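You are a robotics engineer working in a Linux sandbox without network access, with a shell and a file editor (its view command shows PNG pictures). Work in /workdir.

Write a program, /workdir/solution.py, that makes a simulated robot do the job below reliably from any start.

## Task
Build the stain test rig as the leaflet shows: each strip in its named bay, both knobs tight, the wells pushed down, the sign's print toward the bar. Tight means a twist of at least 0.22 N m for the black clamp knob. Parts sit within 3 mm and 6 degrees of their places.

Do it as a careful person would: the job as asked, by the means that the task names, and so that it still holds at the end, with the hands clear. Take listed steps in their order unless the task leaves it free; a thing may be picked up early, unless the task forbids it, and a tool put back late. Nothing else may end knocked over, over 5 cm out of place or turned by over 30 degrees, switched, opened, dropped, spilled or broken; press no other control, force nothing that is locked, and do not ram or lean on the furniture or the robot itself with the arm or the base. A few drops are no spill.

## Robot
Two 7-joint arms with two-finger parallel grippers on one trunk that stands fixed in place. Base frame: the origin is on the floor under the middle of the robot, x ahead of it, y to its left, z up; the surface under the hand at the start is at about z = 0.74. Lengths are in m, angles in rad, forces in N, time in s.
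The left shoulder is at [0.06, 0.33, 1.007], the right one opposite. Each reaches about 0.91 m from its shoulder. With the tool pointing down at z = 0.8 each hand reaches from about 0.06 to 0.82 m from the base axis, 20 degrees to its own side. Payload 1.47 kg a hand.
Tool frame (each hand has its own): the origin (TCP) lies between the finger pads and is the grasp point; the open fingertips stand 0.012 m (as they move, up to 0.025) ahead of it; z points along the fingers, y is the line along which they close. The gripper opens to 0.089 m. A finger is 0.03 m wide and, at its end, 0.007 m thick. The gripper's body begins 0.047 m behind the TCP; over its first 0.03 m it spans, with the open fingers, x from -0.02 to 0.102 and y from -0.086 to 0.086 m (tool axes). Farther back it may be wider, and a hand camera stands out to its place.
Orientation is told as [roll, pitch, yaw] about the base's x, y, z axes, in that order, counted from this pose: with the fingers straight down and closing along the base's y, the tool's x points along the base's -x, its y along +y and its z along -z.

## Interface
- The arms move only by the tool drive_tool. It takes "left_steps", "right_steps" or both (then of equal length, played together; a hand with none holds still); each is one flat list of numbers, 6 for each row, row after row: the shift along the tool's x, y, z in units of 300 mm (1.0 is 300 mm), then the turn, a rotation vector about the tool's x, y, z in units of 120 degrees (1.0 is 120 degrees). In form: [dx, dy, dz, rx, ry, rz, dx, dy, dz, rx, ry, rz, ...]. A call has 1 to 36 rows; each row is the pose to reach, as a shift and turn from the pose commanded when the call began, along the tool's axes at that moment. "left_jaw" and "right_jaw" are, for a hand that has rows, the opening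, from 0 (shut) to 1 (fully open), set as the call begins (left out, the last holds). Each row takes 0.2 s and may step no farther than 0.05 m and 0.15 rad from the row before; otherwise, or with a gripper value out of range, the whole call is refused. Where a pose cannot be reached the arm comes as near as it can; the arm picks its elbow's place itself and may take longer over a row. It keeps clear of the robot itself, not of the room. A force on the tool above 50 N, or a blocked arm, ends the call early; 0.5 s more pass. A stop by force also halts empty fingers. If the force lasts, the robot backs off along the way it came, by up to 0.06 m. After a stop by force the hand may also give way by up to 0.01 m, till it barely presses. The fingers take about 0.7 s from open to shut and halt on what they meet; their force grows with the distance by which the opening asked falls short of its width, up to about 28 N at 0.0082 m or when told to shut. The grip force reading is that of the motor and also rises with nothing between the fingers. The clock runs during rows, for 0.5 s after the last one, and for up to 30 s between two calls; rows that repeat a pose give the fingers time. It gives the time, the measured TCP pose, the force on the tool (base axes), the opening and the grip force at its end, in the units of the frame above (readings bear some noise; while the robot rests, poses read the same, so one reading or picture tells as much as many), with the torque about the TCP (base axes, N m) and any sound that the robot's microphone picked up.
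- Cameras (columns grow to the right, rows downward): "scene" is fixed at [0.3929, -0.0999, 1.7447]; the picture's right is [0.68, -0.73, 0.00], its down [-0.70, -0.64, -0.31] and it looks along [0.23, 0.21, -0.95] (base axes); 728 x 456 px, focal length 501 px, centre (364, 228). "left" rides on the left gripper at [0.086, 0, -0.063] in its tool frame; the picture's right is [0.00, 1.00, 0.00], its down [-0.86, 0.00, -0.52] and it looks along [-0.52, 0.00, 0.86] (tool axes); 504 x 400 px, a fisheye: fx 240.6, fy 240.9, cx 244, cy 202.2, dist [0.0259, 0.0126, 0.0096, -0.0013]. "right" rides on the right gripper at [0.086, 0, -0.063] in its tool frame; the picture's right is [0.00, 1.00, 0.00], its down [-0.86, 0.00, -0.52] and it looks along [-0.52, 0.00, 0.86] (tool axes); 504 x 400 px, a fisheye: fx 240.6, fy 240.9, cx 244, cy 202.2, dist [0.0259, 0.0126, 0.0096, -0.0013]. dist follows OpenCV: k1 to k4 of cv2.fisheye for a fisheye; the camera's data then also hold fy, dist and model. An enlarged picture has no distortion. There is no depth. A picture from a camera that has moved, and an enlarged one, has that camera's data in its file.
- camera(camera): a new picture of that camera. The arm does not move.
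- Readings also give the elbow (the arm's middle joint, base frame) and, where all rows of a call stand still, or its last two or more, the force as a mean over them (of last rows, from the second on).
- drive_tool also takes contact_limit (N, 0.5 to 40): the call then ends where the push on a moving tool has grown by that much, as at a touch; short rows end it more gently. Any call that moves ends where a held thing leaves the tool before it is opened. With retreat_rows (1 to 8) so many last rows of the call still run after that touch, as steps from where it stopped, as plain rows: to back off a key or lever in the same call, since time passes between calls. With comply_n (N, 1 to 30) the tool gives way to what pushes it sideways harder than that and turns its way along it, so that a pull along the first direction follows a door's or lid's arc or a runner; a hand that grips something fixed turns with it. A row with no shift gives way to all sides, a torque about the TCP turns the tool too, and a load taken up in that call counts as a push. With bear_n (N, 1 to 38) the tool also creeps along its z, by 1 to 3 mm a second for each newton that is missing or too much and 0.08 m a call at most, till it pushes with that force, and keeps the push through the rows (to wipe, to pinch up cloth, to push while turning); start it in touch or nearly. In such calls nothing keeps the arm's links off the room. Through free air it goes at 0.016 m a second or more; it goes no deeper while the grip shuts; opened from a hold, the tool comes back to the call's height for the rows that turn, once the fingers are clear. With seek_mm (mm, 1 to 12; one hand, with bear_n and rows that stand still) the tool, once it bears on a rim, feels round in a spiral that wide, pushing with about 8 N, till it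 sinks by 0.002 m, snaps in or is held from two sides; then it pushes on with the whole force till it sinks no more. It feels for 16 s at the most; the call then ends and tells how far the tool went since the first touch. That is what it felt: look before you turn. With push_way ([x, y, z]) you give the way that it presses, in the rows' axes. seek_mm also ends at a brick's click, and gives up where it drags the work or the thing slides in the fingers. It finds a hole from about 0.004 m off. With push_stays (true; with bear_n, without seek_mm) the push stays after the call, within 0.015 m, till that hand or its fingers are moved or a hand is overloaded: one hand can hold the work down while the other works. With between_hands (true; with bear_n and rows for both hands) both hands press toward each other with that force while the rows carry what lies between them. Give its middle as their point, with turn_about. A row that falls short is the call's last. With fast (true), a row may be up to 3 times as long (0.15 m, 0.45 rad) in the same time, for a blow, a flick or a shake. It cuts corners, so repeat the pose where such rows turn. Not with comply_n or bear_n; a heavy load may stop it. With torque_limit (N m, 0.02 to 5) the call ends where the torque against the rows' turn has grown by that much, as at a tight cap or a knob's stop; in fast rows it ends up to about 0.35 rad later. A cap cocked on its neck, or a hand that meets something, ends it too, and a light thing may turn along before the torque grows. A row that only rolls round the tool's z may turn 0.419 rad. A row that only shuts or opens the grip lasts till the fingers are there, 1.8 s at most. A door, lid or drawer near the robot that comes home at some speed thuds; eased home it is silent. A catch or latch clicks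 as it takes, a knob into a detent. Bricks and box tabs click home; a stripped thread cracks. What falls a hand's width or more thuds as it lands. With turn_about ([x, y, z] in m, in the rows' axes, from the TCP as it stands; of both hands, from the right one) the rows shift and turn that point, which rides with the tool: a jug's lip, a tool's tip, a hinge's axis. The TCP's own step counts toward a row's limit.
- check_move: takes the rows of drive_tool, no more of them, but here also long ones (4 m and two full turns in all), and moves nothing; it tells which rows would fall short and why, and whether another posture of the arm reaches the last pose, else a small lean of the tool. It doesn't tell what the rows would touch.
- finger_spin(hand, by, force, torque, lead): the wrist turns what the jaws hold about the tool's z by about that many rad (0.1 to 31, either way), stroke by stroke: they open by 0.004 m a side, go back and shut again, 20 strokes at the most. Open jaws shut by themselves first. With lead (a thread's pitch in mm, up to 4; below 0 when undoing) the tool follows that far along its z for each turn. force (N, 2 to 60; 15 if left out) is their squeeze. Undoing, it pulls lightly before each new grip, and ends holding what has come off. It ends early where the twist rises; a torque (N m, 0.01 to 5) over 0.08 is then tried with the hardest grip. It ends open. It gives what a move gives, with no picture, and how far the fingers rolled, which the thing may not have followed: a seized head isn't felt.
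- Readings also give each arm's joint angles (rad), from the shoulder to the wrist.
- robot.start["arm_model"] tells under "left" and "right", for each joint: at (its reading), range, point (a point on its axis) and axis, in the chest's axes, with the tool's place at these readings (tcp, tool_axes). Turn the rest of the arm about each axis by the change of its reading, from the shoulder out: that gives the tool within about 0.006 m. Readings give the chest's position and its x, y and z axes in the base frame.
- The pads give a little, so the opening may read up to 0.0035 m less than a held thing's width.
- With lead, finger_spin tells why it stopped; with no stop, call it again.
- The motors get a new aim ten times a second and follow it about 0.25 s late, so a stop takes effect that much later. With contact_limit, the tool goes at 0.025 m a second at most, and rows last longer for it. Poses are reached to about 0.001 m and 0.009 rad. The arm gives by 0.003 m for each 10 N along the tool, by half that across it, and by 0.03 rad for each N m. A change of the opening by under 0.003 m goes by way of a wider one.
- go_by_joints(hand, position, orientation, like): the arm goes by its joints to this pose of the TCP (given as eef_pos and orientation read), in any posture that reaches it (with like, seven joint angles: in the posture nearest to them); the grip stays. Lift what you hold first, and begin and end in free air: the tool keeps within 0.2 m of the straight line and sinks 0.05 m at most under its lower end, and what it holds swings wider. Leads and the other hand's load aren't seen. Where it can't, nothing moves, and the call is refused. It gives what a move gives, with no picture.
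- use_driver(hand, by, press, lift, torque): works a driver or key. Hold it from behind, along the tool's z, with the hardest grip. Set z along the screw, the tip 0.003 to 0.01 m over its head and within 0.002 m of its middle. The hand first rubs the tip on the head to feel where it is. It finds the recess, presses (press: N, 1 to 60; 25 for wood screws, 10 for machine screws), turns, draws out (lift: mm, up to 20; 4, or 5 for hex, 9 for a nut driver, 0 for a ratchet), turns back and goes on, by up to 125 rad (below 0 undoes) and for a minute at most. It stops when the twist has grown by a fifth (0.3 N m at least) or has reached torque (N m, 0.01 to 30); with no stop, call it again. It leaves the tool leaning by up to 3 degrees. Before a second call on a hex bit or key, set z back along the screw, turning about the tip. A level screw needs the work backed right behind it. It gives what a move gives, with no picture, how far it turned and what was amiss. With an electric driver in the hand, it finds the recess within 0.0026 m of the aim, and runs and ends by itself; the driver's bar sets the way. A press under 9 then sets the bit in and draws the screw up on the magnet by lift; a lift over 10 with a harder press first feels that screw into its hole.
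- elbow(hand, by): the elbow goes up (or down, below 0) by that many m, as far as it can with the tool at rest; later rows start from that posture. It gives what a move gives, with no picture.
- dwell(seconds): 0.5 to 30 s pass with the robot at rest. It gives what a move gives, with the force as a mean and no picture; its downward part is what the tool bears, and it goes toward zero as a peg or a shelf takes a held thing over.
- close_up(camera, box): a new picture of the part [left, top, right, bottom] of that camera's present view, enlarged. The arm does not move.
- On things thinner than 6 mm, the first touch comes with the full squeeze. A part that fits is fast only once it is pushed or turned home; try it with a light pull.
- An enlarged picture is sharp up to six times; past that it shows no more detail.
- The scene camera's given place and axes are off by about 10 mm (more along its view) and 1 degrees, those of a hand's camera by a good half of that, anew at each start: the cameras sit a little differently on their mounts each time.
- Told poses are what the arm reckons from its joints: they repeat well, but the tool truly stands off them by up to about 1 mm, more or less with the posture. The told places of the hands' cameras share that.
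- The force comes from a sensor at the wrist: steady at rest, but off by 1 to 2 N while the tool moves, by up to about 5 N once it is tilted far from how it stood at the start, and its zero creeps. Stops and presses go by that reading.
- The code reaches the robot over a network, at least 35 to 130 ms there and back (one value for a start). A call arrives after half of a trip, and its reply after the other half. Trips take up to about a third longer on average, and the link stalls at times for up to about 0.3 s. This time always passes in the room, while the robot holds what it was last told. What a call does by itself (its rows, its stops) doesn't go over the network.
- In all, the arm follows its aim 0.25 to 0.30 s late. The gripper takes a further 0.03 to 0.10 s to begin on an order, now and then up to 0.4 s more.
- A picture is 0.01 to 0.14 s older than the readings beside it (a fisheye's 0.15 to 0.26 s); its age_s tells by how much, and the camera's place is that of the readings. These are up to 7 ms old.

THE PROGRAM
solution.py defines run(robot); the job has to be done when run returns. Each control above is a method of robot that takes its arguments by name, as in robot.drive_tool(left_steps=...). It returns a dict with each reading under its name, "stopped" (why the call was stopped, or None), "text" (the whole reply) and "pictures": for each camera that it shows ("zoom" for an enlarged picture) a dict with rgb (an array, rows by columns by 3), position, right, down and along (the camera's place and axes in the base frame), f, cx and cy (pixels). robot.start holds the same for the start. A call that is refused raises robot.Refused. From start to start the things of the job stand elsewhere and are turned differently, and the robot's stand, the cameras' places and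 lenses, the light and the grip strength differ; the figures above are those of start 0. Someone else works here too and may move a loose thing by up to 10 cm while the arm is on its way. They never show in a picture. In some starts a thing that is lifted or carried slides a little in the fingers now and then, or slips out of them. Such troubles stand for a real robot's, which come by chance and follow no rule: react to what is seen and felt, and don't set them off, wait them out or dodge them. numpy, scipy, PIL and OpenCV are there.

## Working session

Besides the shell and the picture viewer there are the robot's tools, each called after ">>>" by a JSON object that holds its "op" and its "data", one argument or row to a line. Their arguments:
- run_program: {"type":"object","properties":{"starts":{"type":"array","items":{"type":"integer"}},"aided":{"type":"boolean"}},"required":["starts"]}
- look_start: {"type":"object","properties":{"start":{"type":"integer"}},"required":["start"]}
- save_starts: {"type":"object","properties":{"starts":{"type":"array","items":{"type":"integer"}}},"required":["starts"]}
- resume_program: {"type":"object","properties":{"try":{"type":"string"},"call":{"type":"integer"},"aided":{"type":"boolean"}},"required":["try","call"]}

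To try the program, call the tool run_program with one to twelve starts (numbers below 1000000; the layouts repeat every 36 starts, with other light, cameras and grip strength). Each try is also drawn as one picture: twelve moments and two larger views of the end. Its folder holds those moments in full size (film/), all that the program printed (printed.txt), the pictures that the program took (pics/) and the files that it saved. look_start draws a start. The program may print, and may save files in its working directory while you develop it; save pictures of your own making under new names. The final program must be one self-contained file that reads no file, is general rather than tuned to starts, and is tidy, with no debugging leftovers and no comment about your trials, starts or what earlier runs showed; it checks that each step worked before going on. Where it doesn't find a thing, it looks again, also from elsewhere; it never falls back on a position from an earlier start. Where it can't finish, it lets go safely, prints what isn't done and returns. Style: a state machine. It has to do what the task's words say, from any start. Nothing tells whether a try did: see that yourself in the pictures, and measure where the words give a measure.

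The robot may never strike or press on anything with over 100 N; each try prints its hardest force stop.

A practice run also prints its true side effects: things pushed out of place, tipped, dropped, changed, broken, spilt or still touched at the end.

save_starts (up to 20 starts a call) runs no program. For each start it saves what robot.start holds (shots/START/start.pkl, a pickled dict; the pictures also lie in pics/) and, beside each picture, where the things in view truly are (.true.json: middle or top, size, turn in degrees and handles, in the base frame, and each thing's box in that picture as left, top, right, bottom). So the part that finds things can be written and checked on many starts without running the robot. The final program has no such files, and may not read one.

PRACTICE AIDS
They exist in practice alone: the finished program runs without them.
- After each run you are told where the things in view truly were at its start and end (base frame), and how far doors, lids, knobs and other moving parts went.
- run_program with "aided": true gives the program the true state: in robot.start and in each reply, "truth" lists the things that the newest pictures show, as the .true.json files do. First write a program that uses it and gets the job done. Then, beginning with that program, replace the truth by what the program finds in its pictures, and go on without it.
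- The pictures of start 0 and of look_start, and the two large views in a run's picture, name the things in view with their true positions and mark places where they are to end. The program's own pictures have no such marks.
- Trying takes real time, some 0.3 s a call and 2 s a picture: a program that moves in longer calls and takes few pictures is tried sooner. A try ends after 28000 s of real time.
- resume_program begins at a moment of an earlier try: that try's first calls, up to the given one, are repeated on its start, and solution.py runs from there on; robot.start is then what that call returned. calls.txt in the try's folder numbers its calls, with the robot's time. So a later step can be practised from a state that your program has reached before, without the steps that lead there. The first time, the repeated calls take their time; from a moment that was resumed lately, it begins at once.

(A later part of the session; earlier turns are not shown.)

```bash
cd /workdir && cat src/e_fit.py src/f_find.py src/f_gfall.py
```

```text
# ------------------------------------------------------------------ fitting shapes to pictures

class Trace:
    """How strong an edge the picture shows at each offset across a shape's projected outline."""

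    def __init__(self, view, shape, at, reach, solids=(), count=300):
        points, ways, outward, tones = shape.outline(apply(inv(at), view.eye), count)
        seen = view.shows(apply(at, points), shape.at(at).solids + list(solids))
        self.view, self.points = view, points[seen]
        if not seen.any():
            return
        self.pixels = view.project(apply(at, self.points))
        along = unit(view.project(apply(at, self.points + 1e-4 * ways[seen])) - self.pixels)
        out = view.project(apply(at, self.points + 1e-4 * outward[seen])) - self.pixels
        across = along[:, ::-1] * (1, -1)
        self.across = across * np.where((out * across).sum(1) < 0, -1, 1)[:, None]
        beside = apply(at, self.points) + 1e-4 * view.pose[:3, 0]
        self.scale = np.median(np.linalg.norm(view.project(beside) - self.pixels, axis=1)) / 1e-4
        self.reach = float(np.clip(np.ceil(reach * self.scale), 3, 70))
        self.offsets = np.arange(-self.reach - 2, self.reach + 2.1, 0.5)
        grid = (self.pixels[:, None, None] + self.offsets[:, None, None] * self.across[:, None, None]
                + np.arange(-2, 3)[:, None] * along[:, None, None])
        colours = view.colours(grid.reshape(len(grid), -1, 2)).reshape(*grid.shape[:3], 3).mean(2)
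        slope = 2 * ndimage.gaussian_filter1d(colours, 1.8, axis=1, order=1, mode="nearest")
        size = np.linalg.norm(slope, axis=2)
        toned = np.maximum(np.einsum("ndk,nk->nd", slope, tones[seen]), 0)
        self.strength = np.where(tones[seen].any(1)[:, None], toned, size)

    def moved(self, at):
        """How far the outline's points move across it when the shape stands at that pose."""
        return ((self.view.project(apply(at, self.points)) - self.pixels) * self.across).sum(1)

    def peaks(self):
        s = self.strength
        return (s * (s >= np.roll(s, 1, 1)) * (s > np.roll(s, -1, 1))
                * (np.abs(self.offsets) <= self.reach))

    def match(self):
        """The offset of the best edge near each point, and how far to trust it."""
        peaks = self.peaks()
        best = np.argmax(peaks * np.exp(-(self.offsets / self.reach) ** 2), 1)
        best, rows = np.clip(best, 1, len(self.offsets) - 2), np.arange(len(best))
        before, top, after = (self.strength[rows, best + k] for k in (-1, 0, 1))
        fine = np.clip(0.25 * (before - after) / np.minimum(before - 2 * top + after, -1e-6), -1, 1)
        return self.offsets[best] + fine, np.clip((peaks[rows, best] - 1.5) / 4, 0, 1)

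    def votes(self, at, steps, blur):
        """For each small change of pose, how much edge the outline would lie on."""
        rates = np.column_stack([self.moved(at @ twist(d)) for d in 1e-4 * np.eye(6)]) / 1e-4
        peaks = self.peaks() ** 2
        worth = ndimage.gaussian_filter1d(peaks / (peaks + 25), max(2.0, 2 * blur * self.scale), 1)
        index = np.rint(2 * (steps @ rates.T - self.offsets[0])).astype(int)
        return worth[np.arange(len(worth)), np.clip(index, 0, worth.shape[1] - 1)].sum(1)


@dataclass
class Fit:
    """A fitted pose, the share of the seen outline that lies on edges, and the share seen."""
    pose: np.ndarray
    support: float = 0.0
    seen: float = 0.0


def spread(x, y, z, about_x, about_y, about_z):
    """How far a pose may be off, in mm and degrees along and about its own axes."""
    return np.maximum(np.r_[np.array([x, y, z]) * MM, np.array([about_x, about_y, about_z]) * DEG], 1e-6)


def traces_of(views, shape, at, reach, solids, count):
    traces = [Trace(view, shape, at, reach, solids, count) for view in views]
    return [t for t in traces if len(t.points) >= 8]


def settle(traces, pose_of, start):
    """The parameters, in units of their spread, that lay the traced outlines on their edges."""
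    found, trust = (np.concatenate(a) for a in zip(*(t.match() for t in traces)))
    slack = np.concatenate([np.full(len(t.points), max(0.7, t.reach / 5)) for t in traces])

    def misses(values):
        at = pose_of(values)
        return np.concatenate([t.moved(at) for t in traces]) - found

    values = np.array(start, float)
    base = misses(values)
    rates = np.column_stack([misses(values + d) - base for d in 1e-3 * np.eye(len(values))]) / 1e-3
    for _ in range(10):
        miss = misses(values)
        weights = 0.5 * trust / (1 + (miss / slack) ** 2) ** 2 / slack ** 2
        values -= np.linalg.solve((rates.T * weights) @ rates + np.eye(len(values)),
                                  rates.T @ (weights * miss) + values)
    allowed = np.concatenate([np.full(len(t.points), max(1.0, 0.5 * MM * t.scale)) for t in traces])
    return values, float(np.mean((np.abs(misses(values)) < allowed) & (trust > 0.15)))


def fit(views, shape, guess, doubt, solids=(), count=300):
    """Find the pose near `guess`, within about twice `doubt`, at which the pictures show the shape."""
    extent = np.abs(shape.edges[:, :2]).max((0, 1))
    levers = np.array([max(np.delete(extent, k)) for k in range(3)])
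    reach = 2.5 * np.hypot(doubt[:3].max(), (doubt[3:] * levers).max())
    traces = traces_of(views, shape, guess, reach, solids, min(count, 400))
    if not traces:
        return Fit(guess)
    values, dice = np.zeros(6), np.random.default_rng(0)
    for width in (1.0, 0.4, 0.15):
        tries = values + np.vstack([np.zeros(6), dice.normal(0, width, (1500, 6))])
        votes = sum(t.votes(guess, tries * doubt, reach * width / 14) for t in traces)
        values = tries[np.argmax(votes * (1 - 0.004 * (tries ** 2).sum(1)))]
    for near in (max(reach / 5, 1.2 * MM), 1.2 * MM, 0.7 * MM):
        traces = traces_of(views, shape, guess @ twist(values * doubt), near, solids, count)
        if not traces:
            return Fit(guess)
        values, support = settle(traces, lambda v: guess @ twist(v * doubt), values)
    return Fit(guess @ twist(values * doubt), support, max(len(t.points) for t in traces) / count)


def sight_rig(view, guess, shape=RIG_SHAPE):
    """The rig as a camera sees it that is not yet calibrated."""
    starts = (pose(view.pose[:3, 2] * depth) @ guess for depth in (-9 * MM, 0, 9 * MM))
    rough = max((fit([view], shape, start, spread(6, 6, 3, 0.3, 0.3, 1.5)) for start in starts),
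                key=lambda found: found.support)
    return fit([view], shape, rough.pose, spread(1.5, 1.5, 3, 0.7, 0.7, 0.7), count=600)


def fit_mount(views, rig):
    """Calibrate the views' camera on the rig, seen with the hand turned several ways."""
    mount, on_table = views[0].mount, spread(10, 10, 0.05, 0.2, 0.2, 2)
    on_hand = spread(6, 6, 6, 0.7, 0.7, 0.7)

    def pose_of(values):
        mount.fix = twist(values[6:] * on_hand)
        return rig @ twist(values[:6] * on_table)

    marks, sightings = corners(PLATE * (0.6, 0.7, 0)), []
    for view in views:
        found = sight_rig(view, rig)
        if found.support <= 0.6:
            found = find_rig([view], Shape())
        if found.support > 0.6:
            sightings.append((view, apply(inv(view.pose) @ found.pose, marks)))
    if len(sightings) < 3:
        return Fit(rig)

    def misses(values):
        at = pose_of(values)
        gaps = [(apply(view.pose, seen) - apply(at, marks)).ravel() for view, seen in sightings]
        return np.r_[np.concatenate(gaps) / MM, values]

    values = least_squares(misses, np.zeros(12), loss="soft_l1").x
    for near in (1.5 * MM, 0.8 * MM):
        traces = traces_of(views, RIG_SHAPE, pose_of(values), near, (), 600)
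        values, support = settle(traces, pose_of, values)
    return Fit(pose_of(values), support, 1.0)


# ------------------------------------------------------------------ finding things

CELL = 3 * MM


def nearest(views, place, count):
    """The views that show a place from closest by."""
    showing = [view for view in views if view.shows(np.array([place]))[0]]
    return sorted(showing, key=lambda view: np.linalg.norm(view.eye - place))[:count]


def find_rig(views, built_in):
    """The rig, by the pattern of its dark fences and slot."""
    step, best = 2.5 * MM, Fit(pose())
    ground = flat_grid(WORK_LOW, WORK_HIGH, step, TABLE_Z + PLATE[2] + 3 * MM)
    window = flat_grid((-0.125, -0.125), (0.126, 0.126), step, 2 * MM)
    drawn = cv2.GaussianBlur(hidden(100 * Z, window, RIG_SHAPE.solids).astype(np.float32), (0, 0), 1.2)
    drawn -= cv2.GaussianBlur(drawn, (0, 0), 5)
    middle = (len(drawn) - 1) / 2
    for view in views:
        light = tints(view.colours(view.project(ground)))[..., 2]
        dark = np.minimum(cv2.morphologyEx(light, cv2.MORPH_BLACKHAT, np.ones((11, 11))), 0.8)
        matches = []
        for yaw in range(0, 360, 4):
            turned = cv2.warpAffine(drawn, cv2.getRotationMatrix2D((middle, middle), yaw, 1), drawn.shape)
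            _, score, _, (j, i) = cv2.minMaxLoc(cv2.filter2D(dark, -1, turned))
            matches.append((score, *ground[i, j, :2], TABLE_Z + PLATE[2], yaw * DEG))
        guess = level(*max(matches)[1:])
        for start in (guess, guess @ level(0, 2 * ROW_Y, 0, np.pi)):
            best = max(best, sight_rig(view, start, RIG_SHAPE + built_in), key=lambda f: f.support * min(f.seen, 0.7))
    return best


def likely_places(views, kind, ground, allowed, count):
    """Places on the ground above which a patch of the kind's colour and size stands out."""
    marks = np.vstack([apply(spin @ kind.laid_out, kind.marks) for spin in spins(48)])
    edges = (np.arange(-14, 16) - 0.5) * CELL
    patch = np.histogram2d(marks[:, 0], marks[:, 1], (edges, edges))[0]
    like = likeness(views, kind.colour, ground + Z * marks[:, 2].mean())
    width = np.median(kind.size) / CELL
    blob = (cv2.filter2D(like, -1, patch / patch.sum()) - ndimage.gaussian_filter(like, width)) * allowed
    peaks = (blob == ndimage.maximum_filter(blob, int(1.5 * width))) & (blob > 0.04)
    return ground[peaks][np.argsort(-blob[peaks])[:count]]


def cover(views, kind, start, places, turns):
    """The pose near `start`, spread so along and about the room's axes, that lies most on its colour."""
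    dice, scale = np.random.default_rng(0), np.r_[places, turns]
    best = np.zeros((1, 6))
    for width, count in ((1.0, 900), (0.3, 300), (0.12, 300), (0.04, 200)):
        tries = np.vstack([best, best[dice.integers(len(best), size=count)]
                           + dice.normal(0, width, (count, 6)) * scale])
        axes = Rotation.from_euler("xyz", tries[:, 3:]).as_matrix() @ start[:3, :3]
        points = kind.marks @ axes.transpose(0, 2, 1) + (start[:3, 3] + tries[:, :3])[:, None]
        order = np.argsort(-likeness(views, kind.colour, points).mean(1))
        best = tries[order[:8]]
        scale[5] = min(scale[5], 0.6)
    return pose(start[:3, 3] + best[0, :3], axes[order[0]])


def resting_doubt(at, across, up, tip, yaw):
    """The spread of a pose of which one axis stands upright."""
    upright = np.abs(at[2, :3]) == np.abs(at[2, :3]).max()
    return spread(*np.where(upright, up, across), *np.where(upright, yaw, tip))


def merit(views, kind, found):
    """How well a fitted pose agrees with the pictures' edges and colours, from 0 to 1."""
    around = found.pose[:3, 3] + ring(kind.size.max() / 2 + 0.025)
    contrast = (likeness(views, kind.colour, apply(found.pose, kind.marks)).mean()
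                - np.quantile(likeness(views, kind.colour, around), 0.4))
    return found.support * np.clip(contrast / 0.6, 0, 1) * min(1.0, found.seen / 0.4)


def right_way_round(views, kind, at, solids):
    """Of the poses with this outline, the one that has its badge where the pictures show it.

    Where they do not tell, it is the one that is upright, or else the given one.
    """
    def evidence(t):
        total = 0.002 * t[2, 2] + 0.001 * t[:3, 0] @ at[:3, 0]
        hiding, pairs = solids + kind.shape.at(t).solids, apply(t, [kind.badge.points, kind.badge.beside])
        for view in views:
            seen = view.shows(pairs, hiding).all(0)
            if seen.mean() > 0.2:
                on, off = tints(view.colours(view.project(pairs[:, seen])))
                contrast = np.maximum((on - off) @ kind.badge.tone, 0).mean()
                area = np.sqrt(abs(np.linalg.det(np.cov(view.project(pairs[0]).T))))
                total += (min(contrast, 1.0) - 0.2) * area * seen.mean()
        return total

    return at if kind.badge is None else max((at @ t for t in kind.badge.lookalikes), key=evidence)


def identify(views, kind, place, solids):
    """The merit and the best pose of a part of this kind that is laid out on the place."""
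    views, reach = nearest(views, place + 0.02 * Z, 3), kind.size.max() / 4
    if not views:
        return 0.0, None
    guess = cover(views, kind, pose(place) @ kind.laid_out, (reach, reach, 0), (0, 0, 3))
    found = fit(views, kind.shape, guess, resting_doubt(guess, 3, 0.7, 0.5, 0.3 / kind.size.max()), solids, 160)
    return merit(views, kind, found), found.pose


def find_leaflet(views):
    starts = (level(x, y, TABLE_Z, -np.pi / 2) for x in (0.79, 0.85) for y in (-0.2, 0, 0.2))
    guesses = (cover(views, LEAFLET, start, (0.015, 0.08, 0), (0, 0, 0.08)) for start in starts)
    return max((fit(views, LEAFLET.shape, guess, spread(8, 6, 1, 0.5, 0.1, 2)) for guess in guesses),
               key=lambda found: found.support * likeness(views, LEAFLET.colour, apply(found.pose, LEAFLET.marks)).mean())


def find_wall(views):
    """Where the table ends on the left."""
    ground = flat_grid((0.35, 0.3), (0.8, 1.0), CELL, TABLE_Z)
    table = np.quantile(likeness(views, ((0, 0, 0), (0.15, 0.2, 1.0)), ground), 0.8, axis=0)
    return ground[0, np.argmax(np.r_[table[:-1], 0] < 0.5), 1]


# ------------------------------------------------------------------ finding a fallen part
# It may lie any way round and lean on anything, so poses are tried by the thousand against
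# those edges in the pictures that the known things do not account for.

SECTORS = 8


def sector(ways):
    """Which of the sectors of a half turn a direction in a picture lies in."""
    return np.rint(np.arctan2(ways[..., 1], ways[..., 0]) / np.pi * SECTORS).astype(int) % SECTORS


def sector_distances(size, pixels, ways):
    """For each sector and pixel, the distance to the nearest of these pixels that runs about that way."""
    maps = np.ones((SECTORS, size[1], size[0]), np.uint8)
    column, row = np.clip(np.rint(pixels).astype(int), 0, size - 1).T
    for slew in (-0.1, 0.1):
        maps[sector(ways + slew * ways[:, ::-1] * (1, -1)), row, column] = 0
    return np.array([cv2.distanceTransform(one, cv2.DIST_L2, 3) for one in maps]).clip(0, 100)


def picture_edges(view):
    """The pixels on edges, and the edges' directions."""
    smooth = cv2.GaussianBlur(np.sqrt(view.rgb.astype(np.float32)), (0, 0), 1.0)
    dx, dy = cv2.Sobel(smooth, -1, 1, 0), cv2.Sobel(smooth, -1, 0, 1)
    xx, yy, xy = (dx * dx).sum(-1), (dy * dy).sum(-1), (dx * dy).sum(-1)
    angle, size = np.arctan2(2 * xy, xx - yy) / 2, np.sqrt(xx + yy)
    size = np.minimum(100 * size / max(np.quantile(size[view.clear > 0], 0.3), 0.25), 30000)
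    edges = cv2.Canny((size * np.cos(angle)).astype(np.int16), (size * np.sin(angle)).astype(np.int16),
                      300, 600, L2gradient=True)
    row, column = np.nonzero(edges * view.clear)
    return np.column_stack([column, row]), np.column_stack([-np.sin(angle[row, column]), np.cos(angle[row, column])])


class Strays:
    """The edges of a fisheye picture that the known shape leaves unexplained."""

    def __init__(self, view, known):
        points, ways = known.outline(view.eye, 8000)[:2]
        seen = view.shows(points, known.solids)
        pixels = view.project(points[seen])
        explained = sector_distances(view.size, pixels, view.project((points + MM * ways)[seen]) - pixels)
        pixels, ways = picture_edges(view)
        stray = explained[sector(ways), pixels[:, 1], pixels[:, 0]] > 1.5
        self.view, self.distances = view, sector_distances(view.size, pixels[stray], ways[stray])

    def crowding(self, points, radius):
        """How much stray edge, running in more than one direction, lies within a radius of the points."""
        sigma = 0.7 * radius * self.view.focal[0] / (self.view.eye[2] - TABLE_Z)
        shares = np.array([cv2.GaussianBlur((d < 1.5).astype(np.float32), (0, 0), sigma) for d in self.distances])
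        shares = shares + np.roll(shares, 1, 0)
        crowd = np.minimum(np.sqrt(shares * np.roll(shares, SECTORS // 2, 0)).max(0) * sigma, 1)
        column, row = np.clip(np.rint(self.view.project(points)).astype(int), 0, self.view.size - 1).T
        return np.where(self.view.clear[row, column], crowd[row, column], 0.5)

    def agreement(self, outlines, axes, places, slack):
        """For each pose, the share of the outline that lies on stray edges and the share in sight."""
        ways, pairs = outlines
        to_camera = inv(self.view.pose).astype(np.float32)
        facing = np.argmax(np.einsum("nk,nkj->nj", self.view.eye - places, axes).astype(np.float32) @ ways.T, 1)
        middles = apply(to_camera, places).astype(np.float32)
        local = pairs[facing] @ (to_camera[:3, :3] @ axes.astype(np.float32)).transpose(0, 2, 1) + middles[:, None]
        pixels, ahead = np.split(self.view.lens(local), 2, axis=1)
        column, row = np.moveaxis(np.clip(np.rint(pixels).astype(int), 0, self.view.size - 1), -1, 0)
        allowed = 0.7 + slack * self.view.focal[0] / np.linalg.norm(middles, axis=1, keepdims=True)
        near = np.maximum(1 - self.distances[sector(ahead - pixels), row, column] / (2 * allowed), 0)
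        seen = self.view.clear[row, column]
        return (near * seen).mean(1), seen.mean(1)


@cache
def outlines_of(kind, count=30):
    """Directions all round a part and, as seen from each, points on its outline followed by points just beside."""
    ways, pairs = unit(np.random.default_rng(0).normal(size=(400, 3))), []
    for way in ways:
        points, along = kind.shape.outline(0.25 * way, 4 * count)[:2]
        seen = np.flatnonzero(~hidden(0.25 * way, points, kind.shape.solids))
        seen = seen[np.linspace(0, len(seen), count, endpoint=False).astype(int)]
        pairs.append(np.vstack([points[seen], points[seen] + MM * along[seen]]))
    return ways.astype(np.float32), np.array(pairs, np.float32)


def distinct(kind, axes, places, scores, count, step):
    """Indices of the best poses, of which no two are nearly alike."""
    order = np.argsort(-scores)[:30 * count]
    extents = np.einsum("nik,k,njk->nij", axes[order], kind.size, axes[order])[:, [0, 0, 0, 1, 2], [0, 1, 2, 2, 2]]
    keys = np.rint(np.column_stack([places[order] / step, 3 * extents / np.ptp(kind.size)]))
    return order[np.sort(np.unique(keys, axis=0, return_index=True)[1])[:count]]


def fallen_poses(views, kind, known, floor, count):
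    """The likeliest poses of a part that rests somewhere on the floor, which is given by its points."""
    dice, outlines = np.random.default_rng(0), outlines_of(kind)
    strays = [Strays(view, known) for view in views]
    colour, radius = kind.any_side_colour, np.median(kind.size) / 2
    body = 0.85 * kind.skin[dice.permutation(len(kind.skin))[:14]]

    def scores(axes, places, slack):
        near, seen = np.sum([stray.agreement(outlines, axes, places, slack) for stray in strays], 0)
        like = likeness(views, colour, body @ axes.transpose(0, 2, 1) + places[:, None]).mean(1)
        sunk = np.clip((TABLE_Z - places[:, 2] - (axes[:, 2] @ body.T).min(1)) / (6 * MM), 0, 1)
        return near / (seen + 0.7) * (0.2 + np.minimum(like, 0.45 + 0.2 * like)) * (1 - sunk)

    places = floor[dice.integers(len(floor), size=200000)]
    places[:, 2] += kind.size.min() / 2 + dice.gumbel(0, 0.4 * radius, len(places))
    crowding = np.prod([stray.crowding(places, radius) for stray in strays], 0) ** (4 / len(strays))
    coloured = likeness(views, colour, places[:, None] + ring(0.7 * radius, count=4)).mean(1)
    chance = crowding * (0.01 + np.minimum(coloured, 0.6) ** 2) + 1e-12
    places = places[dice.choice(len(places), 90000, p=chance / chance.sum())]
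    rests = np.array([rest[:3, :3] for rest in kind.rests])[dice.integers(len(kind.rests), size=len(places))]
    tips = dice.laplace(0, min(0.2, 0.025 / kind.size.max()), places.shape) * (1, 1, 0)
    tips[:, 2] = dice.uniform(-np.pi, np.pi, len(places))
    axes = Rotation.from_euler("xyz", tips).as_matrix() @ rests
    found = np.concatenate([scores(a, p, 5 * MM) for a, p in zip(np.split(axes, 30), np.split(places, 30))])
    for kept, slack in ((500, 4), (300, 3), (150, 2), (80, 1.5), (40, 1), (20, 1)):
        best = distinct(kind, axes, places, found, kept, 8 * MM)
        axes, places = axes[best], places[best]
        for _ in range(3):
            changes = dice.normal(0, 0.6 * slack * MM, (len(best), 5000 // kept, 6))
            changes[:, 0] = 0
            turns = Rotation.from_rotvec(changes[..., 3:].reshape(-1, 3) / kind.levers).as_matrix()
            axes = np.repeat(axes, changes.shape[1], 0) @ turns
            places = (places[:, None] + changes[..., :3]).reshape(-1, 3)
            found = scores(axes, places, slack * MM)
            winners = found.reshape(len(best), -1).argmax(1) + changes.shape[1] * np.arange(len(best))
            axes, places, found = axes[winners], places[winners], found[winners]
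    return [pose(places[i], axes[i]) for i in distinct(kind, axes, places, found, count, 8 * MM)]


def free_doubt(kind, distance):
    """The spread of a pose at which any point of the part may be off by that much."""
    return np.r_[np.full(3, distance), distance / kind.levers]


def pin_down(views, kind, guess, solids):
    """The best fit of a part near the guess, the right way round, in close views from several sides."""
    found = max((fit(views, kind.shape, guess, free_doubt(kind, doubt), solids, 400) for doubt in (MM, 3 * MM)),
                key=lambda option: option.support)
    turned = right_way_round(views, kind, found.pose, solids)
    return fit(views, kind.shape, turned, free_doubt(kind, MM), solids, 400)


def has_colour(views, kind, at):
    """Whether a thing looks more like this kind than like any other of its shape."""
    points = apply(at, 0.85 * kind.skin)
    rivals = [other for other in NEEDED if other.size is kind.size]
    return max(rivals, key=lambda other: likeness(views, other.colour, points).mean()) is kind


def find_fallen(views, kind, known, floor, guesses=()):
    """Fits of a part on the floor, or near one of the guesses, the best first."""
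    fits = []
    for guess in fallen_poses(views, kind, known, floor, 8) + list(guesses):
        guess = right_way_round(views, kind, guess, known.solids)
        found = fit(views, kind.shape, guess, free_doubt(kind, 1.5 * MM), known.solids, 200)
        like = likeness(views, kind.any_side_colour, apply(found.pose, 0.85 * kind.skin)).mean()
        found.support *= min(1.0, like / 0.35) * min(1.0, found.seen / 0.5)
        fits.append(found)
    return sorted(fits, key=lambda found: -found.support)
```

```bash
cd /workdir && cat src/g_arm.py src/h_room.py
```

```text
# ------------------------------------------------------------------ the arms

FULL_OPEN = 0.0888
RELEASE = 8 * MM                # the jaws open by this much to let go
SHOULDER_Y = 0.33
UPPER_ARM, UPPER_KINK = 0.2977, 0.1773
FOREARM, FOREARM_KINK = 0.3512, 0.2225
WRIST_OUT, WRIST_BACK = 0.076, 0.2468
STRETCH = 0.646                 # farthest that the wrist is taken from the shoulder
BULGE = 0.15                    # the forearm stands out to the left of the elbow by this much
ROLL_RANGE = 2.8


class Trouble(Exception):
    """A step did not work as it should."""


class NoWay(Trouble):
    """The arm has no clear way to a pose, and has not set out."""


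def tip_depth(opening):
    """How far the fingertips stand ahead of the TCP."""
    return np.interp(opening / MM, (0, 20, 36, 50, 70, 89), (25, 25.3, 24.6, 22.9, 18.8, 12.4)) * MM


def hand_boxes(opening):
    """Fingers, links, body, camera and wrist as (low, high) corners in the tool frame."""
    w, d = opening / 2 / MM, tip_depth(opening) / MM
    finger = [((-15.5, w, d - 17), (15.5, w + 7.5, d)),
              ((-15.5, w, d - 41), (15.5, w + 13, d - 16)),
              ((-17, w, -50), (17, w + 21, d - 39)),
              ((-20, 0, -80), (20, w + 42, -47))]
    other = [((a[0], -b[1], a[2]), (b[0], -a[1], b[2])) for a, b in finger]
    rest = [((-40, -60, -150), (40, 60, -52)),
            ((40, -25, -110), (120, 25, -66)),
            ((70, -22, -66), (105, 22, -46)),
            ((-55, -55, -290), (55, 55, -150))]
    return np.array(finger + other + rest) * MM


def box_corners(boxes):
    return np.vstack([corners(high - low, (high + low) / 2) for low, high in boxes])


def box_planes(low, high):
    return np.vstack([np.column_stack([np.eye(3), -high]), np.column_stack([-np.eye(3), low])])


def gap(tool, opening, points, load=None, upright=1.0):
    """The distance, up to 40 mm, from the hand and its load to the points; height counts `upright` times."""
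    bodies = [(tool, hand_boxes(opening))]
    if load is not None:
        bodies.append((tool @ load.pose, np.outer((-0.5, 0.5), load.kind.size)[None]))
    least = 0.04
    for t, boxes in bodies:
        local = apply(inv(t), points)
        local = local[((local > boxes[:, 0].min(0) - least) & (local < boxes[:, 1].max(0) + least)).all(1), None]
        ways = (local - np.clip(local, boxes[:, 0], boxes[:, 1])) @ t[:3, :3].T * (1, 1, upright)
        least = np.linalg.norm(ways, axis=-1).min(initial=least)
    return least


def angle_about(a, b, axis):
    return np.arctan2(np.linalg.det([a, b, axis]), a @ b - (a @ axis) * (b @ axis))


def cross(a, b):
    return np.array([a[1] * b[2] - a[2] * b[1], a[2] * b[0] - a[0] * b[2], a[0] * b[1] - a[1] * b[0]])


def between(a, b, share):
    step = inv(a) @ b
    return a @ pose(step[:3, 3] * share, rot(rotvec(step) * share))


class Link:
    """The robot, and its newest readings."""

    def __init__(self, robot):
        self.robot, self.readings = robot, dict(robot.start)

    def call(self, control, **arguments):
        try:
            reply = getattr(self.robot, control)(**arguments)
        except self.robot.Refused as refusal:
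            raise Trouble(f"{control} was refused: {refusal}") from None
        self.readings.update(reply)
        return reply


class Arm:
    """One arm with its hand and camera. `aim` is the pose that it was last told to take."""

    def __init__(self, link, side, room):
        self.link, self.side, self.room = link, side, room
        start = link.readings
        model = start["arm_model"][side]
        chest = pose(start["chest position"], np.transpose(start["chest axes"]))
        u, _, vt = np.linalg.svd(np.transpose(model["tool_axes"]))
        self.model = (np.array(model["at"]), apply(chest, model["point"]),
                      unit(model["axis"]) @ chest[:3, :3].T, chest @ pose(model["tcp"], u @ vt))
        self.limits = np.transpose(model["range"]) + np.array([[0.15], [-0.15]])
        self.limits[:, 6] = -ROLL_RANGE, ROLL_RANGE
        self.shoulder = self.model[1][0]
        self.signs = np.where(np.arange(7) % 2, 1, np.sign(self.model[2][0][2]))
        self.mount = Mount()
        self.finder = View(start["pictures"][side], self.mount)
        self.camera = inv(self.tool) @ self.finder.told
        self.aim = self.tool
        self.load = None

    def read(self, name):
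        return np.array(self.link.readings[f"{self.side}_{name}"])

    @property
    def tool(self):
        axes = Rotation.from_euler("xyz", self.read("orientation")).as_matrix() @ TOOL_DOWN
        return pose(self.read("eef_pos"), axes)

    @property
    def opening(self):
        return float(self.read("grip_width"))

    # kinematics

    def frame(self, place, pointing, swivel=0.0):
        """The shoulder-to-wrist vector, the elbow's hinge, the forearm's axis and the wrist's way out."""
        forearm = unit((place - self.shoulder) * (1, 1, 0))
        for _ in range(5):
            out = unit(forearm - pointing * (forearm @ pointing))
            wrist = place - WRIST_BACK * pointing - WRIST_OUT * out - self.shoulder
            span = np.linalg.norm(wrist)
            hinge = rot(wrist / span * swivel) @ unit(cross(Z, wrist))
            bend = np.arccos(np.clip((FOREARM ** 2 + span ** 2 - UPPER_ARM ** 2) / (2 * FOREARM * span), -1, 1))
            forearm = rot(hinge * (bend + FOREARM_KINK)) @ wrist / span
        return wrist, hinge, forearm, out

    def pose_at(self, place, roll, pointing=-Z):
        """The tool pose at which the last joint stands at about `roll`; at 0 the camera is outermost."""
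        place, pointing = np.asarray(place, float), unit(pointing)
        x = rot(pointing * roll) @ self.frame(place, pointing)[3]
        return pose(place, np.column_stack([x, cross(pointing, x), pointing]))

    def roll_of(self, t):
        return angle_about(self.frame(t[:3, 3], t[:3, 2])[3], t[:3, 0], t[:3, 2])

    def raised(self, t, height):
        """The pose that much higher, at first along the pads, and drawn in as far as the reach requires."""
        t = shift(*-t[:2, 1] * t[2, 1] * min(height, 0.025), height) @ t
        for _ in range(3):
            wrist = self.frame(t[:3, 3], t[:3, 2])[0]
            beyond = np.linalg.norm(wrist) - STRETCH
            if beyond > 0:
                t = pose(-(beyond + 2 * MM) * unit(wrist * (1, 1, 0))) @ t
        return t

    def forward(self, joints):
        """The tool's pose, and how far to the left the arm stands out."""
        at, points, axes, tool = self.model
        t, places, ways = np.eye(4), [], []
        for point, axis, change in zip(points, axes, joints - at):
            places.append(apply(t, point))
            ways.append(t[:3, :3] @ axis)
            spin = rot(axis * change)
            t = t @ pose(point - spin @ point, spin)
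        elbow, wrist, hinge = places[3], places[4], ways[3]
        left = max(elbow[1] + 0.07, elbow[1] + BULGE * hinge[1],
                   (elbow[1] + wrist[1]) / 2 + BULGE * hinge[1], wrist[1] + 0.12)
        return t @ tool, left

    def posture(self, goal, near=np.zeros(7)):
        """Joint angles for a pose, with the elbow up and clear of the side wall; None if out of reach."""
        for swivel in (0.0, 0.15, 0.3, 0.45, 0.6, 0.8):
            wrist, hinge, forearm, out = self.frame(goal[:3, 3], goal[:3, 2], swivel)
            span = np.linalg.norm(wrist)
            if not 0.19 < span < STRETCH:
                return None
            lift = np.arccos((UPPER_ARM ** 2 + span ** 2 - FOREARM ** 2) / (2 * UPPER_ARM * span))
            upper = rot(-hinge * (lift + UPPER_KINK)) @ wrist / span
            pointing = goal[:3, 2]
            knuckle = cross(out, pointing)
            options = [self.signs * (angle_about(Y, pivot, Z), angle_about(Z, upper, pivot),
                                     angle_about(pivot, hinge, upper),
                                     angle_about(upper, forearm, hinge) % (2 * np.pi),
                                     angle_about(hinge, knuckle, forearm),
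                                     angle_about(forearm, pointing, knuckle),
                                     angle_about(out, goal[:3, 0], pointing))
                       for pivot in np.outer((1, -1), unit(cross(Z, upper)))]
            options = [q for q in options if (q > self.limits[0]).all() and (q < self.limits[1]).all()]
            if not options:
                return None
            joints = min(options, key=lambda q: np.abs(q - near).sum() + np.abs(q).sum())
            reached, left = self.forward(joints)
            if np.abs(reached - goal).max() > 0.012 or joints[5] < 0.2:
                return None
            if left < self.room.wall_y - 0.04:
                return joints
        return None

    # moves

    def drive(self, poses, opening=None, **options):
        """Play poses as rows. Returns whether the touch that was asked for has stopped them."""
        steps = [inv(self.aim) @ p for p in poses]
        options[f"{self.side}_steps"] = [
            float(v) for s in steps for v in np.r_[s[:3, 3] / 0.3, rotvec(s) / (120 * DEG)]]
        if opening is not None:
            options[f"{self.side}_jaw"] = float(np.clip(opening / FULL_OPEN, 0, 1))
        stopped = self.link.call("drive_tool", **options)["stopped"]
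        if not stopped:
            self.aim = poses[-1]
            return False
        way = poses[-1][:3, 3] - self.aim[:3, 3]
        if "row's line" in stopped and way @ way > 1e-8:
            self.aim = between(self.aim, poses[-1], (self.tool - self.aim)[:3, 3] @ way / (way @ way))
        else:
            self.aim = self.tool
        if "as was asked" not in stopped:
            raise Trouble(stopped)
        return True

    def line(self, goal, step):
        change = inv(self.aim) @ goal
        count = int(max(np.linalg.norm(change[:3, 3]) / step, np.linalg.norm(rotvec(change)) / 0.1)) + 1
        count = min(count, 34)
        return [between(self.aim, goal, (k + 1) / count) for k in range(count)]

    def glide(self, goal, opening=None, step=0.02):
        self.drive(self.line(goal, step) + [goal], opening)

    def touch(self, goal, force, step=4 * MM):
        """Go straight toward the goal; returns whether a touch of that force ended the move."""
        return self.drive(self.line(goal, step) + [goal], contact_limit=force)

    def seek(self, force):
        """Bear down on a rim and feel round until the load sinks in."""
        try:
            self.drive([self.aim] * 2, bear_n=force, seek_mm=3, push_way=(-self.aim[2, :3]).tolist())
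        except Trouble as end:
            if "left the tool" in str(end):
                raise

    def rise(self, height, step=0.012, **options):
        heights = np.linspace(0, height, int(height / step) + 2)[1:]
        return self.drive([self.raised(self.aim, up) for up in np.r_[heights, height]], **options)

    def jaws(self, opening):
        self.drive([self.aim] * 3, opening)

    def outline(self, t):
        """The corner points of the hand and its load at a pose."""
        points = box_corners(hand_boxes(self.opening))
        if self.load is not None:
            points = np.vstack([points, apply(self.load.pose, corners(self.load.kind.size))])
        return apply(t, points)

    def cruising(self, t):
        return self.raised(t, max(0.0, self.room.cruise_z - self.outline(t)[:, 2].min()))

    def sweeps_clear(self, start, end):
        """Whether going evenly from one set of joint angles to another keeps off everything."""
        path = [self.forward(start + (end - start) * share) for share in np.linspace(0, 1, 17)]
        if max(left for _, left in path) > max(path[0][1] + 0.002, self.room.wall_y - 0.025):
            return False
        places = np.array([t[:3, 3] for t, _ in path])
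        if np.linalg.norm(places - np.linspace(places[0], places[-1], len(path)), axis=1).max() > 0.16:
            return False
        if places[:, 2].min() < min(places[0, 2], places[-1, 2]) - 0.035:
            return False
        if min(self.outline(t)[:, 2].min() for t, _ in path) < self.room.cruise_z - 0.012:
            return False
        tall = self.room.tall_points()
        gaps = [gap(t, self.opening, tall, self.load) for t, _ in path]
        return min(gaps) >= min(0.025, gaps[0] - 0.003, gaps[-1] - 0.003)

    def route(self, start, joints, goal, depth):
        """Poses with joint angles that lead to the goal, or None."""
        end = self.posture(goal, joints)
        if end is None:
            return None
        if self.sweeps_clear(joints, end):
            return [(goal, end)]
        middle = (start[:3, 3] + goal[:3, 3]) / 2
        inward = unit((self.shoulder - middle) * (1, 1, 0))
        detours = ((0, 0.02, 0), (0.1, 0.04, 0), (0.2, 0.06, 0), (0, 0.04, 0.12), (0.12, 0.08, 0.15))
        for back, up, aside in detours[:5 * depth]:
            via = self.cruising(self.pose_at(middle + back * inward + up * Z - aside * Y,
                                             (joints[6] + end[6]) / 2 * self.signs[6],
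                                             start[:3, 2] + goal[:3, 2]))
            first = self.route(start, joints, via, depth - 1)
            second = first and self.route(via, first[-1][1], goal, depth - 1)
            if second:
                return first + second
        return None

    def travel(self, goal, opening=None):
        """Go up, set the jaws, and go across above the parts and down to the goal."""
        missing = (self.cruising(self.aim) - self.aim)[2, 3]
        if missing > MM:
            self.rise(missing)
        if opening is not None and abs(opening - self.opening) > MM:
            self.jaws(opening)
        above = self.cruising(goal)
        routes = (self.route(self.aim, self.read("joint angles"), above, depth) for depth in (1, 2))
        legs = next(filter(None, routes), None)
        if legs is None:
            raise NoWay(f"the {self.side} arm has no clear way to {np.round(goal[:3, 3], 2)}")
        for t, joints in legs:
            angles = Rotation.from_matrix(t[:3, :3] @ TOOL_DOWN).as_euler("xyz")
            stopped = self.link.call("go_by_joints", hand=self.side, position=t[:3, 3].tolist(),
                                     orientation=angles.tolist(), like=joints.tolist())["stopped"]
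            self.aim = self.tool if stopped else t
            if stopped:
                raise Trouble(stopped)
        self.glide(goal)

    def spin(self, angle, torque):
        """Turn what is between the fingers along its thread; returns how far, and whether up to that torque."""
        reply = self.link.call("finger_spin", hand=self.side, by=float(angle), torque=torque,
                               lead=float(np.sign(angle)) * THREAD_PITCH / MM)
        self.aim = self.tool
        if reply["stopped"] and "torque asked for" not in reply["stopped"]:
            raise Trouble(reply["stopped"])
        return reply["fingers rolled"], bool(reply["stopped"])

    def park(self):
        place, roll = ((0.33, 0.3, 1.02), 1.2) if self.side == "left" else ((0.3, -0.5, 1.02), -1.2)
        if np.linalg.norm(self.aim[:3, 3] - place) > 0.01:
            self.travel(self.pose_at(place, roll))

    # pictures

    def can_hover(self, t):
        return self.posture(t) is not None and gap(t, FULL_OPEN, self.room.tall_points()) > 0.03

    def station(self, place, height, roll):
        """A pose from which the camera has a good view of a place, or None."""
        inward = unit((0.35 - place[0], self.shoulder[1] / 3 - place[1], 0))
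        for back in np.arange(0, 0.3, 0.04):
            t = self.cruising(self.pose_at(place + height * Z + back * inward, roll, -0.5 * Z - back * inward))
            if self.can_hover(t):
                return t
        return None

    def look(self, points=None):
        """A picture from this hand, enlarged on the points if there are any."""
        tool = self.tool
        hand = [box_planes(low - MM, high + MM) @ inv(tool) for low, high in hand_boxes(self.opening)[:9]]
        if points is None:
            return View(self.link.call("camera", camera=self.side)["pictures"][self.side], self.mount, hand)
        self.finder.told = tool @ self.camera
        pixels = self.finder.project(points)
        low = np.clip(pixels.min(0) - 10, 0, self.finder.size - 60)
        high = np.clip(pixels.max(0) + 10, low + 60, self.finder.size)
        reply = self.link.call("close_up", camera=self.side, box=[int(v) for v in np.r_[low, high]])
        return View(reply["pictures"]["zoom"], self.mount, hand)


# ------------------------------------------------------------------ the room

SEARCH_RADIUS = 0.2


class Room:
    """Where things are, as far as they have been seen."""

    def __init__(self):
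        self.wall_y = SHOULDER_Y + 0.17     # until the wall is seen, the left arm keeps this close
        self.parts = []
        self.fixtures = {}                  # the base, the leaflet and the holders, by their kinds
        self.ground = flat_grid(WORK_LOW, WORK_HIGH, CELL, TABLE_Z)
        self.table, self.bare, self.clutter = np.zeros((3, *self.ground.shape[:2]), bool)

    @property
    def rig(self):
        return self.fixtures[BASE].pose

    @property
    def cruise_z(self):
        """Whatever travels stays above this."""
        tops = [apply(part.pose, corners(part.kind.size))[:, 2].max() for part in self.parts]
        return max(tops + [TABLE_Z + PLATE[2] + SIGN[2]]) + 0.018

    def loose(self, kind):
        return [part for part in self.parts if part.kind is kind and not part.built_in]

    def things(self, *without):
        return [thing for thing in self.parts + list(self.fixtures.values()) if thing not in without]

    def built_in(self):
        """The solids of the parts on the rig, in its frame."""
        return together(part.shape.at(inv(self.rig)) for part in self.parts if part.built_in).blank()

    def shape(self, place, *without):
        """All that stands near a place."""
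        return together(thing.shape for thing in self.things(*without)
                        if np.linalg.norm(thing.skin - place, axis=1).min() < 0.22)

    def solids(self, at, *without):
        """What may hide a thing at this pose from a camera."""
        return self.shape(at[:3, 3], *without).solids

    def tall_points(self):
        wall = lattice((0.8, 0, 0.5), (0.6, self.wall_y, TABLE_Z + 0.25), 0.02)
        return np.vstack([wall, self.fixtures[LEAFLET].skin]) if LEAFLET in self.fixtures else wall

    def points(self, place, *without):
        """Points on all that stands near a place."""
        clouds = [thing.skin for thing in self.things(*without) if thing.kind is not LEAFLET]
        points = np.vstack(clouds + [self.tall_points(), self.ground[self.clutter] + 0.024 * Z])
        return points[np.linalg.norm(points - place, axis=1) < 0.33]

    def cells(self, points):
        return np.clip(np.rint((points[:, :2] - WORK_LOW) / CELL), 0, np.subtract(self.table.shape, 1)).astype(np.int32)

    def footprint(self, points, margin):
        hull = cv2.convexHull(self.cells(points)[:, ::-1].copy())
        mask = cv2.fillConvexPoly(np.zeros(self.table.shape, np.uint8), hull, 1)
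        return cv2.distanceTransform(1 - mask, cv2.DIST_L2, 5) <= margin / CELL

    def taken(self, margin, *without):
        """The ground under the things, and beyond the table."""
        return np.any([self.footprint(thing.skin, margin) for thing in self.things(*without)] + [~self.table], 0)

    def around(self, place, radius):
        return np.linalg.norm(self.ground[..., :2] - place[:2], axis=-1) < radius

    def floor(self, area):
        """Points on whatever is uppermost in an area."""
        floor, points = self.ground.copy(), np.vstack([t.skin for t in self.things() if t.kind is not LEAFLET])
        np.maximum.at(floor[..., 2], tuple(self.cells(points).T), points[:, 2])
        floor[..., 2] = ndimage.grey_dilation(floor[..., 2], 5)
        return floor[area]

    def elbow_room(self, part):
        """For each cell of the ground, how far the bare table reaches round it once the part is lifted."""
        return ndimage.distance_transform_edt(self.bare & ~self.clutter & ~self.taken(5 * MM, part)) * CELL

    def free_places(self, part, attitudes, wish):
        """For bare spots, those nearest the wish first, the poses in these attitudes that fit there."""
        room = self.elbow_room(part)
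        spots = self.ground[room > np.median(part.kind.size) / 2 + 0.04]
        spots = spots[np.argsort(np.linalg.norm(spots[:, :2] - wish[:2], axis=1))]
        while len(spots):
            ends = [pose(spots[0]) @ attitude for attitude in attitudes]
            ends = [end for end in ends if room[tuple(self.cells(apply(end, part.kind.skin)).T)].min() > 0.015]
            if ends:
                yield ends
            spots = spots[np.linalg.norm(spots - spots[0], axis=1) > (0.09 if ends else 0.02)]

    def move_rig(self, at):
        at = level(*at[:2, 3], TABLE_Z + PLATE[2], yaw_of(at))
        for part in self.parts:
            if part.built_in:
                part.pose = at @ inv(self.rig) @ part.pose
        self.fixtures[BASE] = Part(BASE, at)

    def lookouts(self, at):
        """The place under a pose, and then places from which all the table is seen, the nearest first."""
        step = int(1.2 * SEARCH_RADIUS / CELL)
        places = self.ground[step // 2::step, step // 2::step][self.table[step // 2::step, step // 2::step]]
        return sorted([np.r_[at[:2, 3], TABLE_Z], *places], key=lambda place: apart(pose(place), at))

    def note_holder(self, part):
        """If a part stands as it is laid out, its holder is under it."""
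        kind, foot = part.kind, level(*part.pose[:2, 3], TABLE_Z, yaw_of(part.pose))
        if kind.holder and part.sure and in_place(kind, part.pose, foot @ kind.laid_out):
            self.fixtures[kind.holder] = Part(kind.holder, foot)

    def map_bounds(self, views):
        """Find the wall, the leaflet and the part of the table in front of them."""
        self.wall_y = find_wall(views)
        like = ndimage.binary_opening(likeness(views, TABLE_COLOUR, self.ground) > 0.5, iterations=5)
        labels = ndimage.label(ndimage.binary_dilation(like, iterations=3))[0] * like
        large = (np.bincount(labels.ravel()) * CELL ** 2 > 0.05)[labels] & like
        self.table = ndimage.binary_erosion(self.footprint(self.ground[large], 0), iterations=2)
        found = find_leaflet(views)
        if found.support > 0.35:
            self.fixtures[LEAFLET] = Part(LEAFLET, found.pose)
            board = self.fixtures[LEAFLET].skin
            self.table &= ~self.footprint(np.vstack([board, board + 0.3 * X]), 5 * MM)

    def map_clutter(self, views, area):
        """Find where in an area the table is bare, and where unknown things stand on it."""
        known = self.taken(0.02)
        flat = ndimage.median_filter(likeness(views, TABLE_COLOUR, self.ground), 3)
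        raised = np.max([likeness([view], TABLE_COLOUR, self.ground + 0.014 * Z) for view in views], 0)
        self.bare[area] = ((flat > 0.45) | known)[area]
        self.clutter[area] = ndimage.binary_opening((raised < 0.3) & ~known, iterations=2)[area]

    def find_laid_out(self, views):
        """Forget the loose parts, and find those that stand on the table as they are laid out."""
        self.parts = [part for part in self.parts if part.built_in]
        for kind, needed in NEEDED.items():
            missing = needed - sum(part.kind is kind for part in self.parts)
            places = likely_places(views, kind, self.ground, ~self.taken(0, self.fixtures.get(kind.holder)),
                                   2 * missing + 2) if missing else []
            options = [identify(views, kind, place, self.shape(place).solids) for place in places]
            for score, at in sorted(options, key=lambda option: -option[0]):
                if missing and score > 0.45 and all(apart(at, part.pose) > 0.02 for part in self.parts):
                    turned = right_way_round(nearest(views, at[:3, 3], 4), kind, at, self.solids(at))
                    self.parts.append(Part(kind, turned, sure=score > 0.6 and tilt_of(turned) < 0.1))
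                    self.note_holder(self.parts[-1])
                    missing -= 1
```

```bash
cd /workdir && cat src/i_plan.py
```

```text
# ------------------------------------------------------------------ planning grasps

STRAIGHT_DOWN = 0.036           # the last stretch of the way down onto a part
TILTS = np.array([0, 8, -8, 16, -16, 24, -24, 32, -32, 40, -40, 50, -50, 58, -58, 66, -66]) * DEG
SPARES = ((0.016, 0.0), (0.009, 0.3))       # how much wider than a part the jaws open, and what that costs


@dataclass
class Move:
    """One arm carries a part from `start` to `end`; `hold` is the tool's pose in the part's frame."""
    arm: Arm
    start: np.ndarray
    end: np.ndarray
    hold: np.ndarray
    width: float
    opening: float
    cost: float
    square: bool = True         # whether the pads lie flat on the part


def underside(at):
    """The axis of a part that points most nearly down."""
    down = -at[2, :3]
    return np.sign(down) * (np.arange(3) == np.argmax(np.abs(down)))


def slant(axes):
    return np.arccos(np.clip(-axes[2, 2], -1, 1))


def grounded(kind, at):
    """The pose's attitude, with the part's lowest point at z = 0."""
    return pose(-Z * (kind.skin @ at[2, :3]).min(), at[:3, :3])


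def closings(kind, at, leans):
    """Ways to close on a part: its pose or a twin of that, the grip, the tool's axes there and the lean."""
    tried = []
    for twin, grip, side in itertools.product(kind.twins, kind.grips, (1, -1)):
        start, line = at @ twin, side * grip.line
        way, down = start[:3, :3] @ line, -start[2, :3]
        if abs(way[2]) > 0.5 or any(way @ other > 0.999 for other in tried):
            continue
        tried.append(way)
        for tilt, lean in itertools.product(TILTS, leans):
            ahead = rot(line * tilt) @ unit(down - line * (line @ down))
            yield start, grip, np.column_stack([cross(line, ahead), line, ahead]) @ rot(X * lean), lean


def hold_for(kind, grip, axes, undersides):
    """The tool's pose on a part that gives the pads the best purchase, with the fingers off its supports."""
    face = 1 - grip.line
    patch = lattice(np.minimum(grip.patch, 0.09) * face, grip.centre, min(2 * MM, grip.patch[face > 0].min() / 4), True)
    across = np.linspace(-0.024, 0.024, 25)[:, None] * axes[:, 0] + grip.centre
    depth = np.full(len(across), 0.012)
    for down in undersides:
        half = abs(kind.size @ down) / 2
        free = kind.keep_free if down[2] else min(2.5 * MM, half / 5)
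        corner = 15.5 * MM * abs(axes[:, 0] @ down) + (grip.width / 2 + 0.012) * abs(axes[:, 1] @ down)
        depth = np.minimum(depth, (half - free - corner - across @ down) / max(axes[:, 2] @ down, 0.05))
    tips = across + depth[:, None] * axes[:, 2]
    local = (patch - tips[:, None]) @ axes
    touched = (np.abs(local[..., 0]) < 15 * MM) & (local[..., 2] < -0.5 * MM) & (local[..., 2] > -0.03)
    area = touched.sum(1)
    off = touched @ patch / np.maximum(area, 1)[:, None] - grip.centre
    lever = np.linalg.norm(off * (1 - np.abs(undersides[0] * undersides[1])), axis=1)
    best = np.argmax(area / (1 + (lever / 0.008) ** 2) - 20 * np.linalg.norm(across - grip.centre, axis=1))
    hold = pose(tips[best] - axes[:, 2] * (tip_depth(grip.width) + MM), axes)
    return hold if area[best] > 5 and gap(hold, grip.width + 0.03, kind.skin) > 4 * MM else None


def clearance(arm, tool, opening, points):
    """The room round the hand as it comes down on a pose; 0 if the arm cannot go that way."""
    heights = apply(tool, box_corners(hand_boxes(opening)))[:, 2].reshape(-1, 8) - TABLE_Z
    if heights[:8].min() < 0 or heights[8:].min() < 6 * MM:
        return 0.0
    if any(arm.posture(t) is None for t in (tool, shift(z=STRAIGHT_DOWN) @ tool, arm.raised(tool, 0.1))):
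        return 0.0
    return min(gap(arm.raised(tool, up), opening, points, upright=4) for up in (0, 0.015, 0.035, 0.07))


class Planner:
    """Finds moves for one part. The first of the arms is preferred."""

    def __init__(self, arms, room, part):
        self.arms, self.room, self.part, self.kind = arms, room, part, part.kind
        self.holds, self.gaps, self.clouds = {}, {}, {}

    def gap(self, arm, tool, opening):
        key, region = (arm.side, opening, *tool[:3].round(3).ravel()), tuple(tool[:3, 3].round(1))
        if region not in self.clouds:
            self.clouds[region] = self.room.points(np.array(region), self.part)
        if key not in self.gaps:
            self.gaps[key] = clearance(arm, tool, opening, self.clouds[region])
        return self.gaps[key]

    def moves(self, start, end, hold, width, cost):
        """The moves with this hold that an arm has room for."""
        pick, put = start @ hold, end @ hold
        for (rank, arm), (spare, worry) in itertools.product(enumerate(self.arms), SPARES):
            opening = min(width + spare, FULL_OPEN)
            first = self.gap(arm, pick, opening)
            second = first > 3 * MM and self.gap(arm, put, width + RELEASE)
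            if second > 3 * MM:
                extra = (worry + 0.1 * rank + sum(max(0, 1 - g / 0.012) ** 2 for g in (first, second))
                         + 0.02 * (arm.roll_of(pick) ** 2 + arm.roll_of(put) ** 2)
                         + 0.5 * np.linalg.norm(start[:3, 3] - arm.shoulder) - 0.3)
                yield Move(arm, start, end, hold, width, opening, cost + extra)

    def square_move(self, at, ends, steepest, leans=(0.0,)):
        """The easiest move by one of the part's grips from a pose to one of the ends, or None."""
        options, best = [], None
        for (start, grip, axes, lean), end in itertools.product(closings(self.kind, at, leans), ends):
            slants = np.array([slant(start[:3, :3] @ axes), slant(end[:3, :3] @ axes)])
            if slants[0] < TILTS.max() + 0.1 and slants[1] < steepest:
                cost = (slants + slants ** 2).sum() + 10 * abs(lean) + 1.5 * (grip is not self.kind.grips[0])
                options.append((cost, start, end, grip, axes))
        for cost, start, end, grip, axes in sorted(options, key=lambda option: option[0]):
            if best is not None and cost > best.cost:
                break
            undersides = underside(start), underside(end)
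            key = tuple(np.vstack([axes, *undersides]).round(2).ravel())
            if key not in self.holds:
                self.holds[key] = hold_for(self.kind, grip, axes, undersides)
            if self.holds[key] is not None:
                best = cheapest([best, *self.moves(start, end, self.holds[key], grip.width, cost)])
        return best

    def final_move(self, at, goal):
        return self.square_move(at, [goal @ twin for twin in self.kind.twins], 42 * DEG)

    def places(self, attitude, count=4):
        """For a few free spots in easy reach, the poses at which the part can be put down there."""
        here = self.part.pose[:3, 3]
        wish = (here + 2 * np.array([0.45, np.clip(here[1], -0.25, 0.25), 0])) / 3
        attitudes = [spin @ attitude for spin in spins(12)]
        return itertools.islice(self.room.free_places(self.part, attitudes, wish), count)

    def relay_move(self, goal):
        """A move to a free spot from which the part is easier to take: nearer, or a better way up."""
        for rest, leans in itertools.product(self.kind.rests, ((0.0,), (-11 * DEG, 11 * DEG))):
            for ends in self.places(rest):
                move = self.square_move(self.part.pose, ends, 70 * DEG, leans)
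                if move and (rest is not self.kind.rests[0] or self.final_move(move.end, goal)):
                    return move
        return None

    def pinches(self):
        """Holds from straight above, on whatever corners the pads meet, with their widths and skews."""
        at, skin = self.part.pose, apply(self.part.pose, self.kind.shape.skin(2 * MM))
        for spin, z in itertools.product(spins(24), np.arange(skin[:, 2].min() + MM, at[2, 3] + 0.01, 3 * MM)):
            tips = pose((*at[:2, 3], z), spin[:3, :3] @ TOOL_DOWN)
            local = apply(inv(tips), skin)
            local = local[(np.abs(local[:, 0]) < 15 * MM) & (local[:, 2] < 0)]
            if len(local):
                one, other = (local[way > way.max() - 0.7 * MM].mean(0) for way in (local[:, 1], -local[:, 1]))
                width, middle = one[1] - other[1], (one + other) / 2
                skew = np.linalg.norm((one - other)[::2]) / max(width, MM) + abs(middle[0]) / 0.05
                if width < 0.078 and skew < 0.5 and max(one[2], other[2]) < -2 * MM and local[:, 2].min() > -0.05:
                    yield inv(at) @ tips @ shift(0, middle[1], -tip_depth(width) - MM), width, skew

    def pinch_move(self):
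        """A move that only gets the part out of a tight place, to settle on a free spot."""
        pinches = list(self.pinches())
        for ends in self.places(grounded(self.kind, self.part.pose)):
            move = cheapest(move for hold, width, skew in pinches for end in ends[::4]
                            for move in self.moves(self.part.pose, end, hold, width, 3 * skew))
            if move:
                move.square = False
                return move
        return None

    def put_aside(self, arm):
        """A pose at which the arm can put down the part that it holds, or None."""
        held = arm.tool @ arm.load.pose
        upright = pose(axes=rot(cross(held[:3, :3] @ underside(held), -Z))) @ held
        for ends in self.places(grounded(self.kind, upright), 8):
            for end in sorted(ends, key=lambda end: np.linalg.norm(rotvec(inv(end) @ held))):
                if self.gap(arm, end @ inv(arm.load.pose), arm.opening + RELEASE) > 8 * MM:
                    return end
        return None


def cheapest(moves):
    return min(filter(None, moves), key=lambda move: move.cost, default=None)
```

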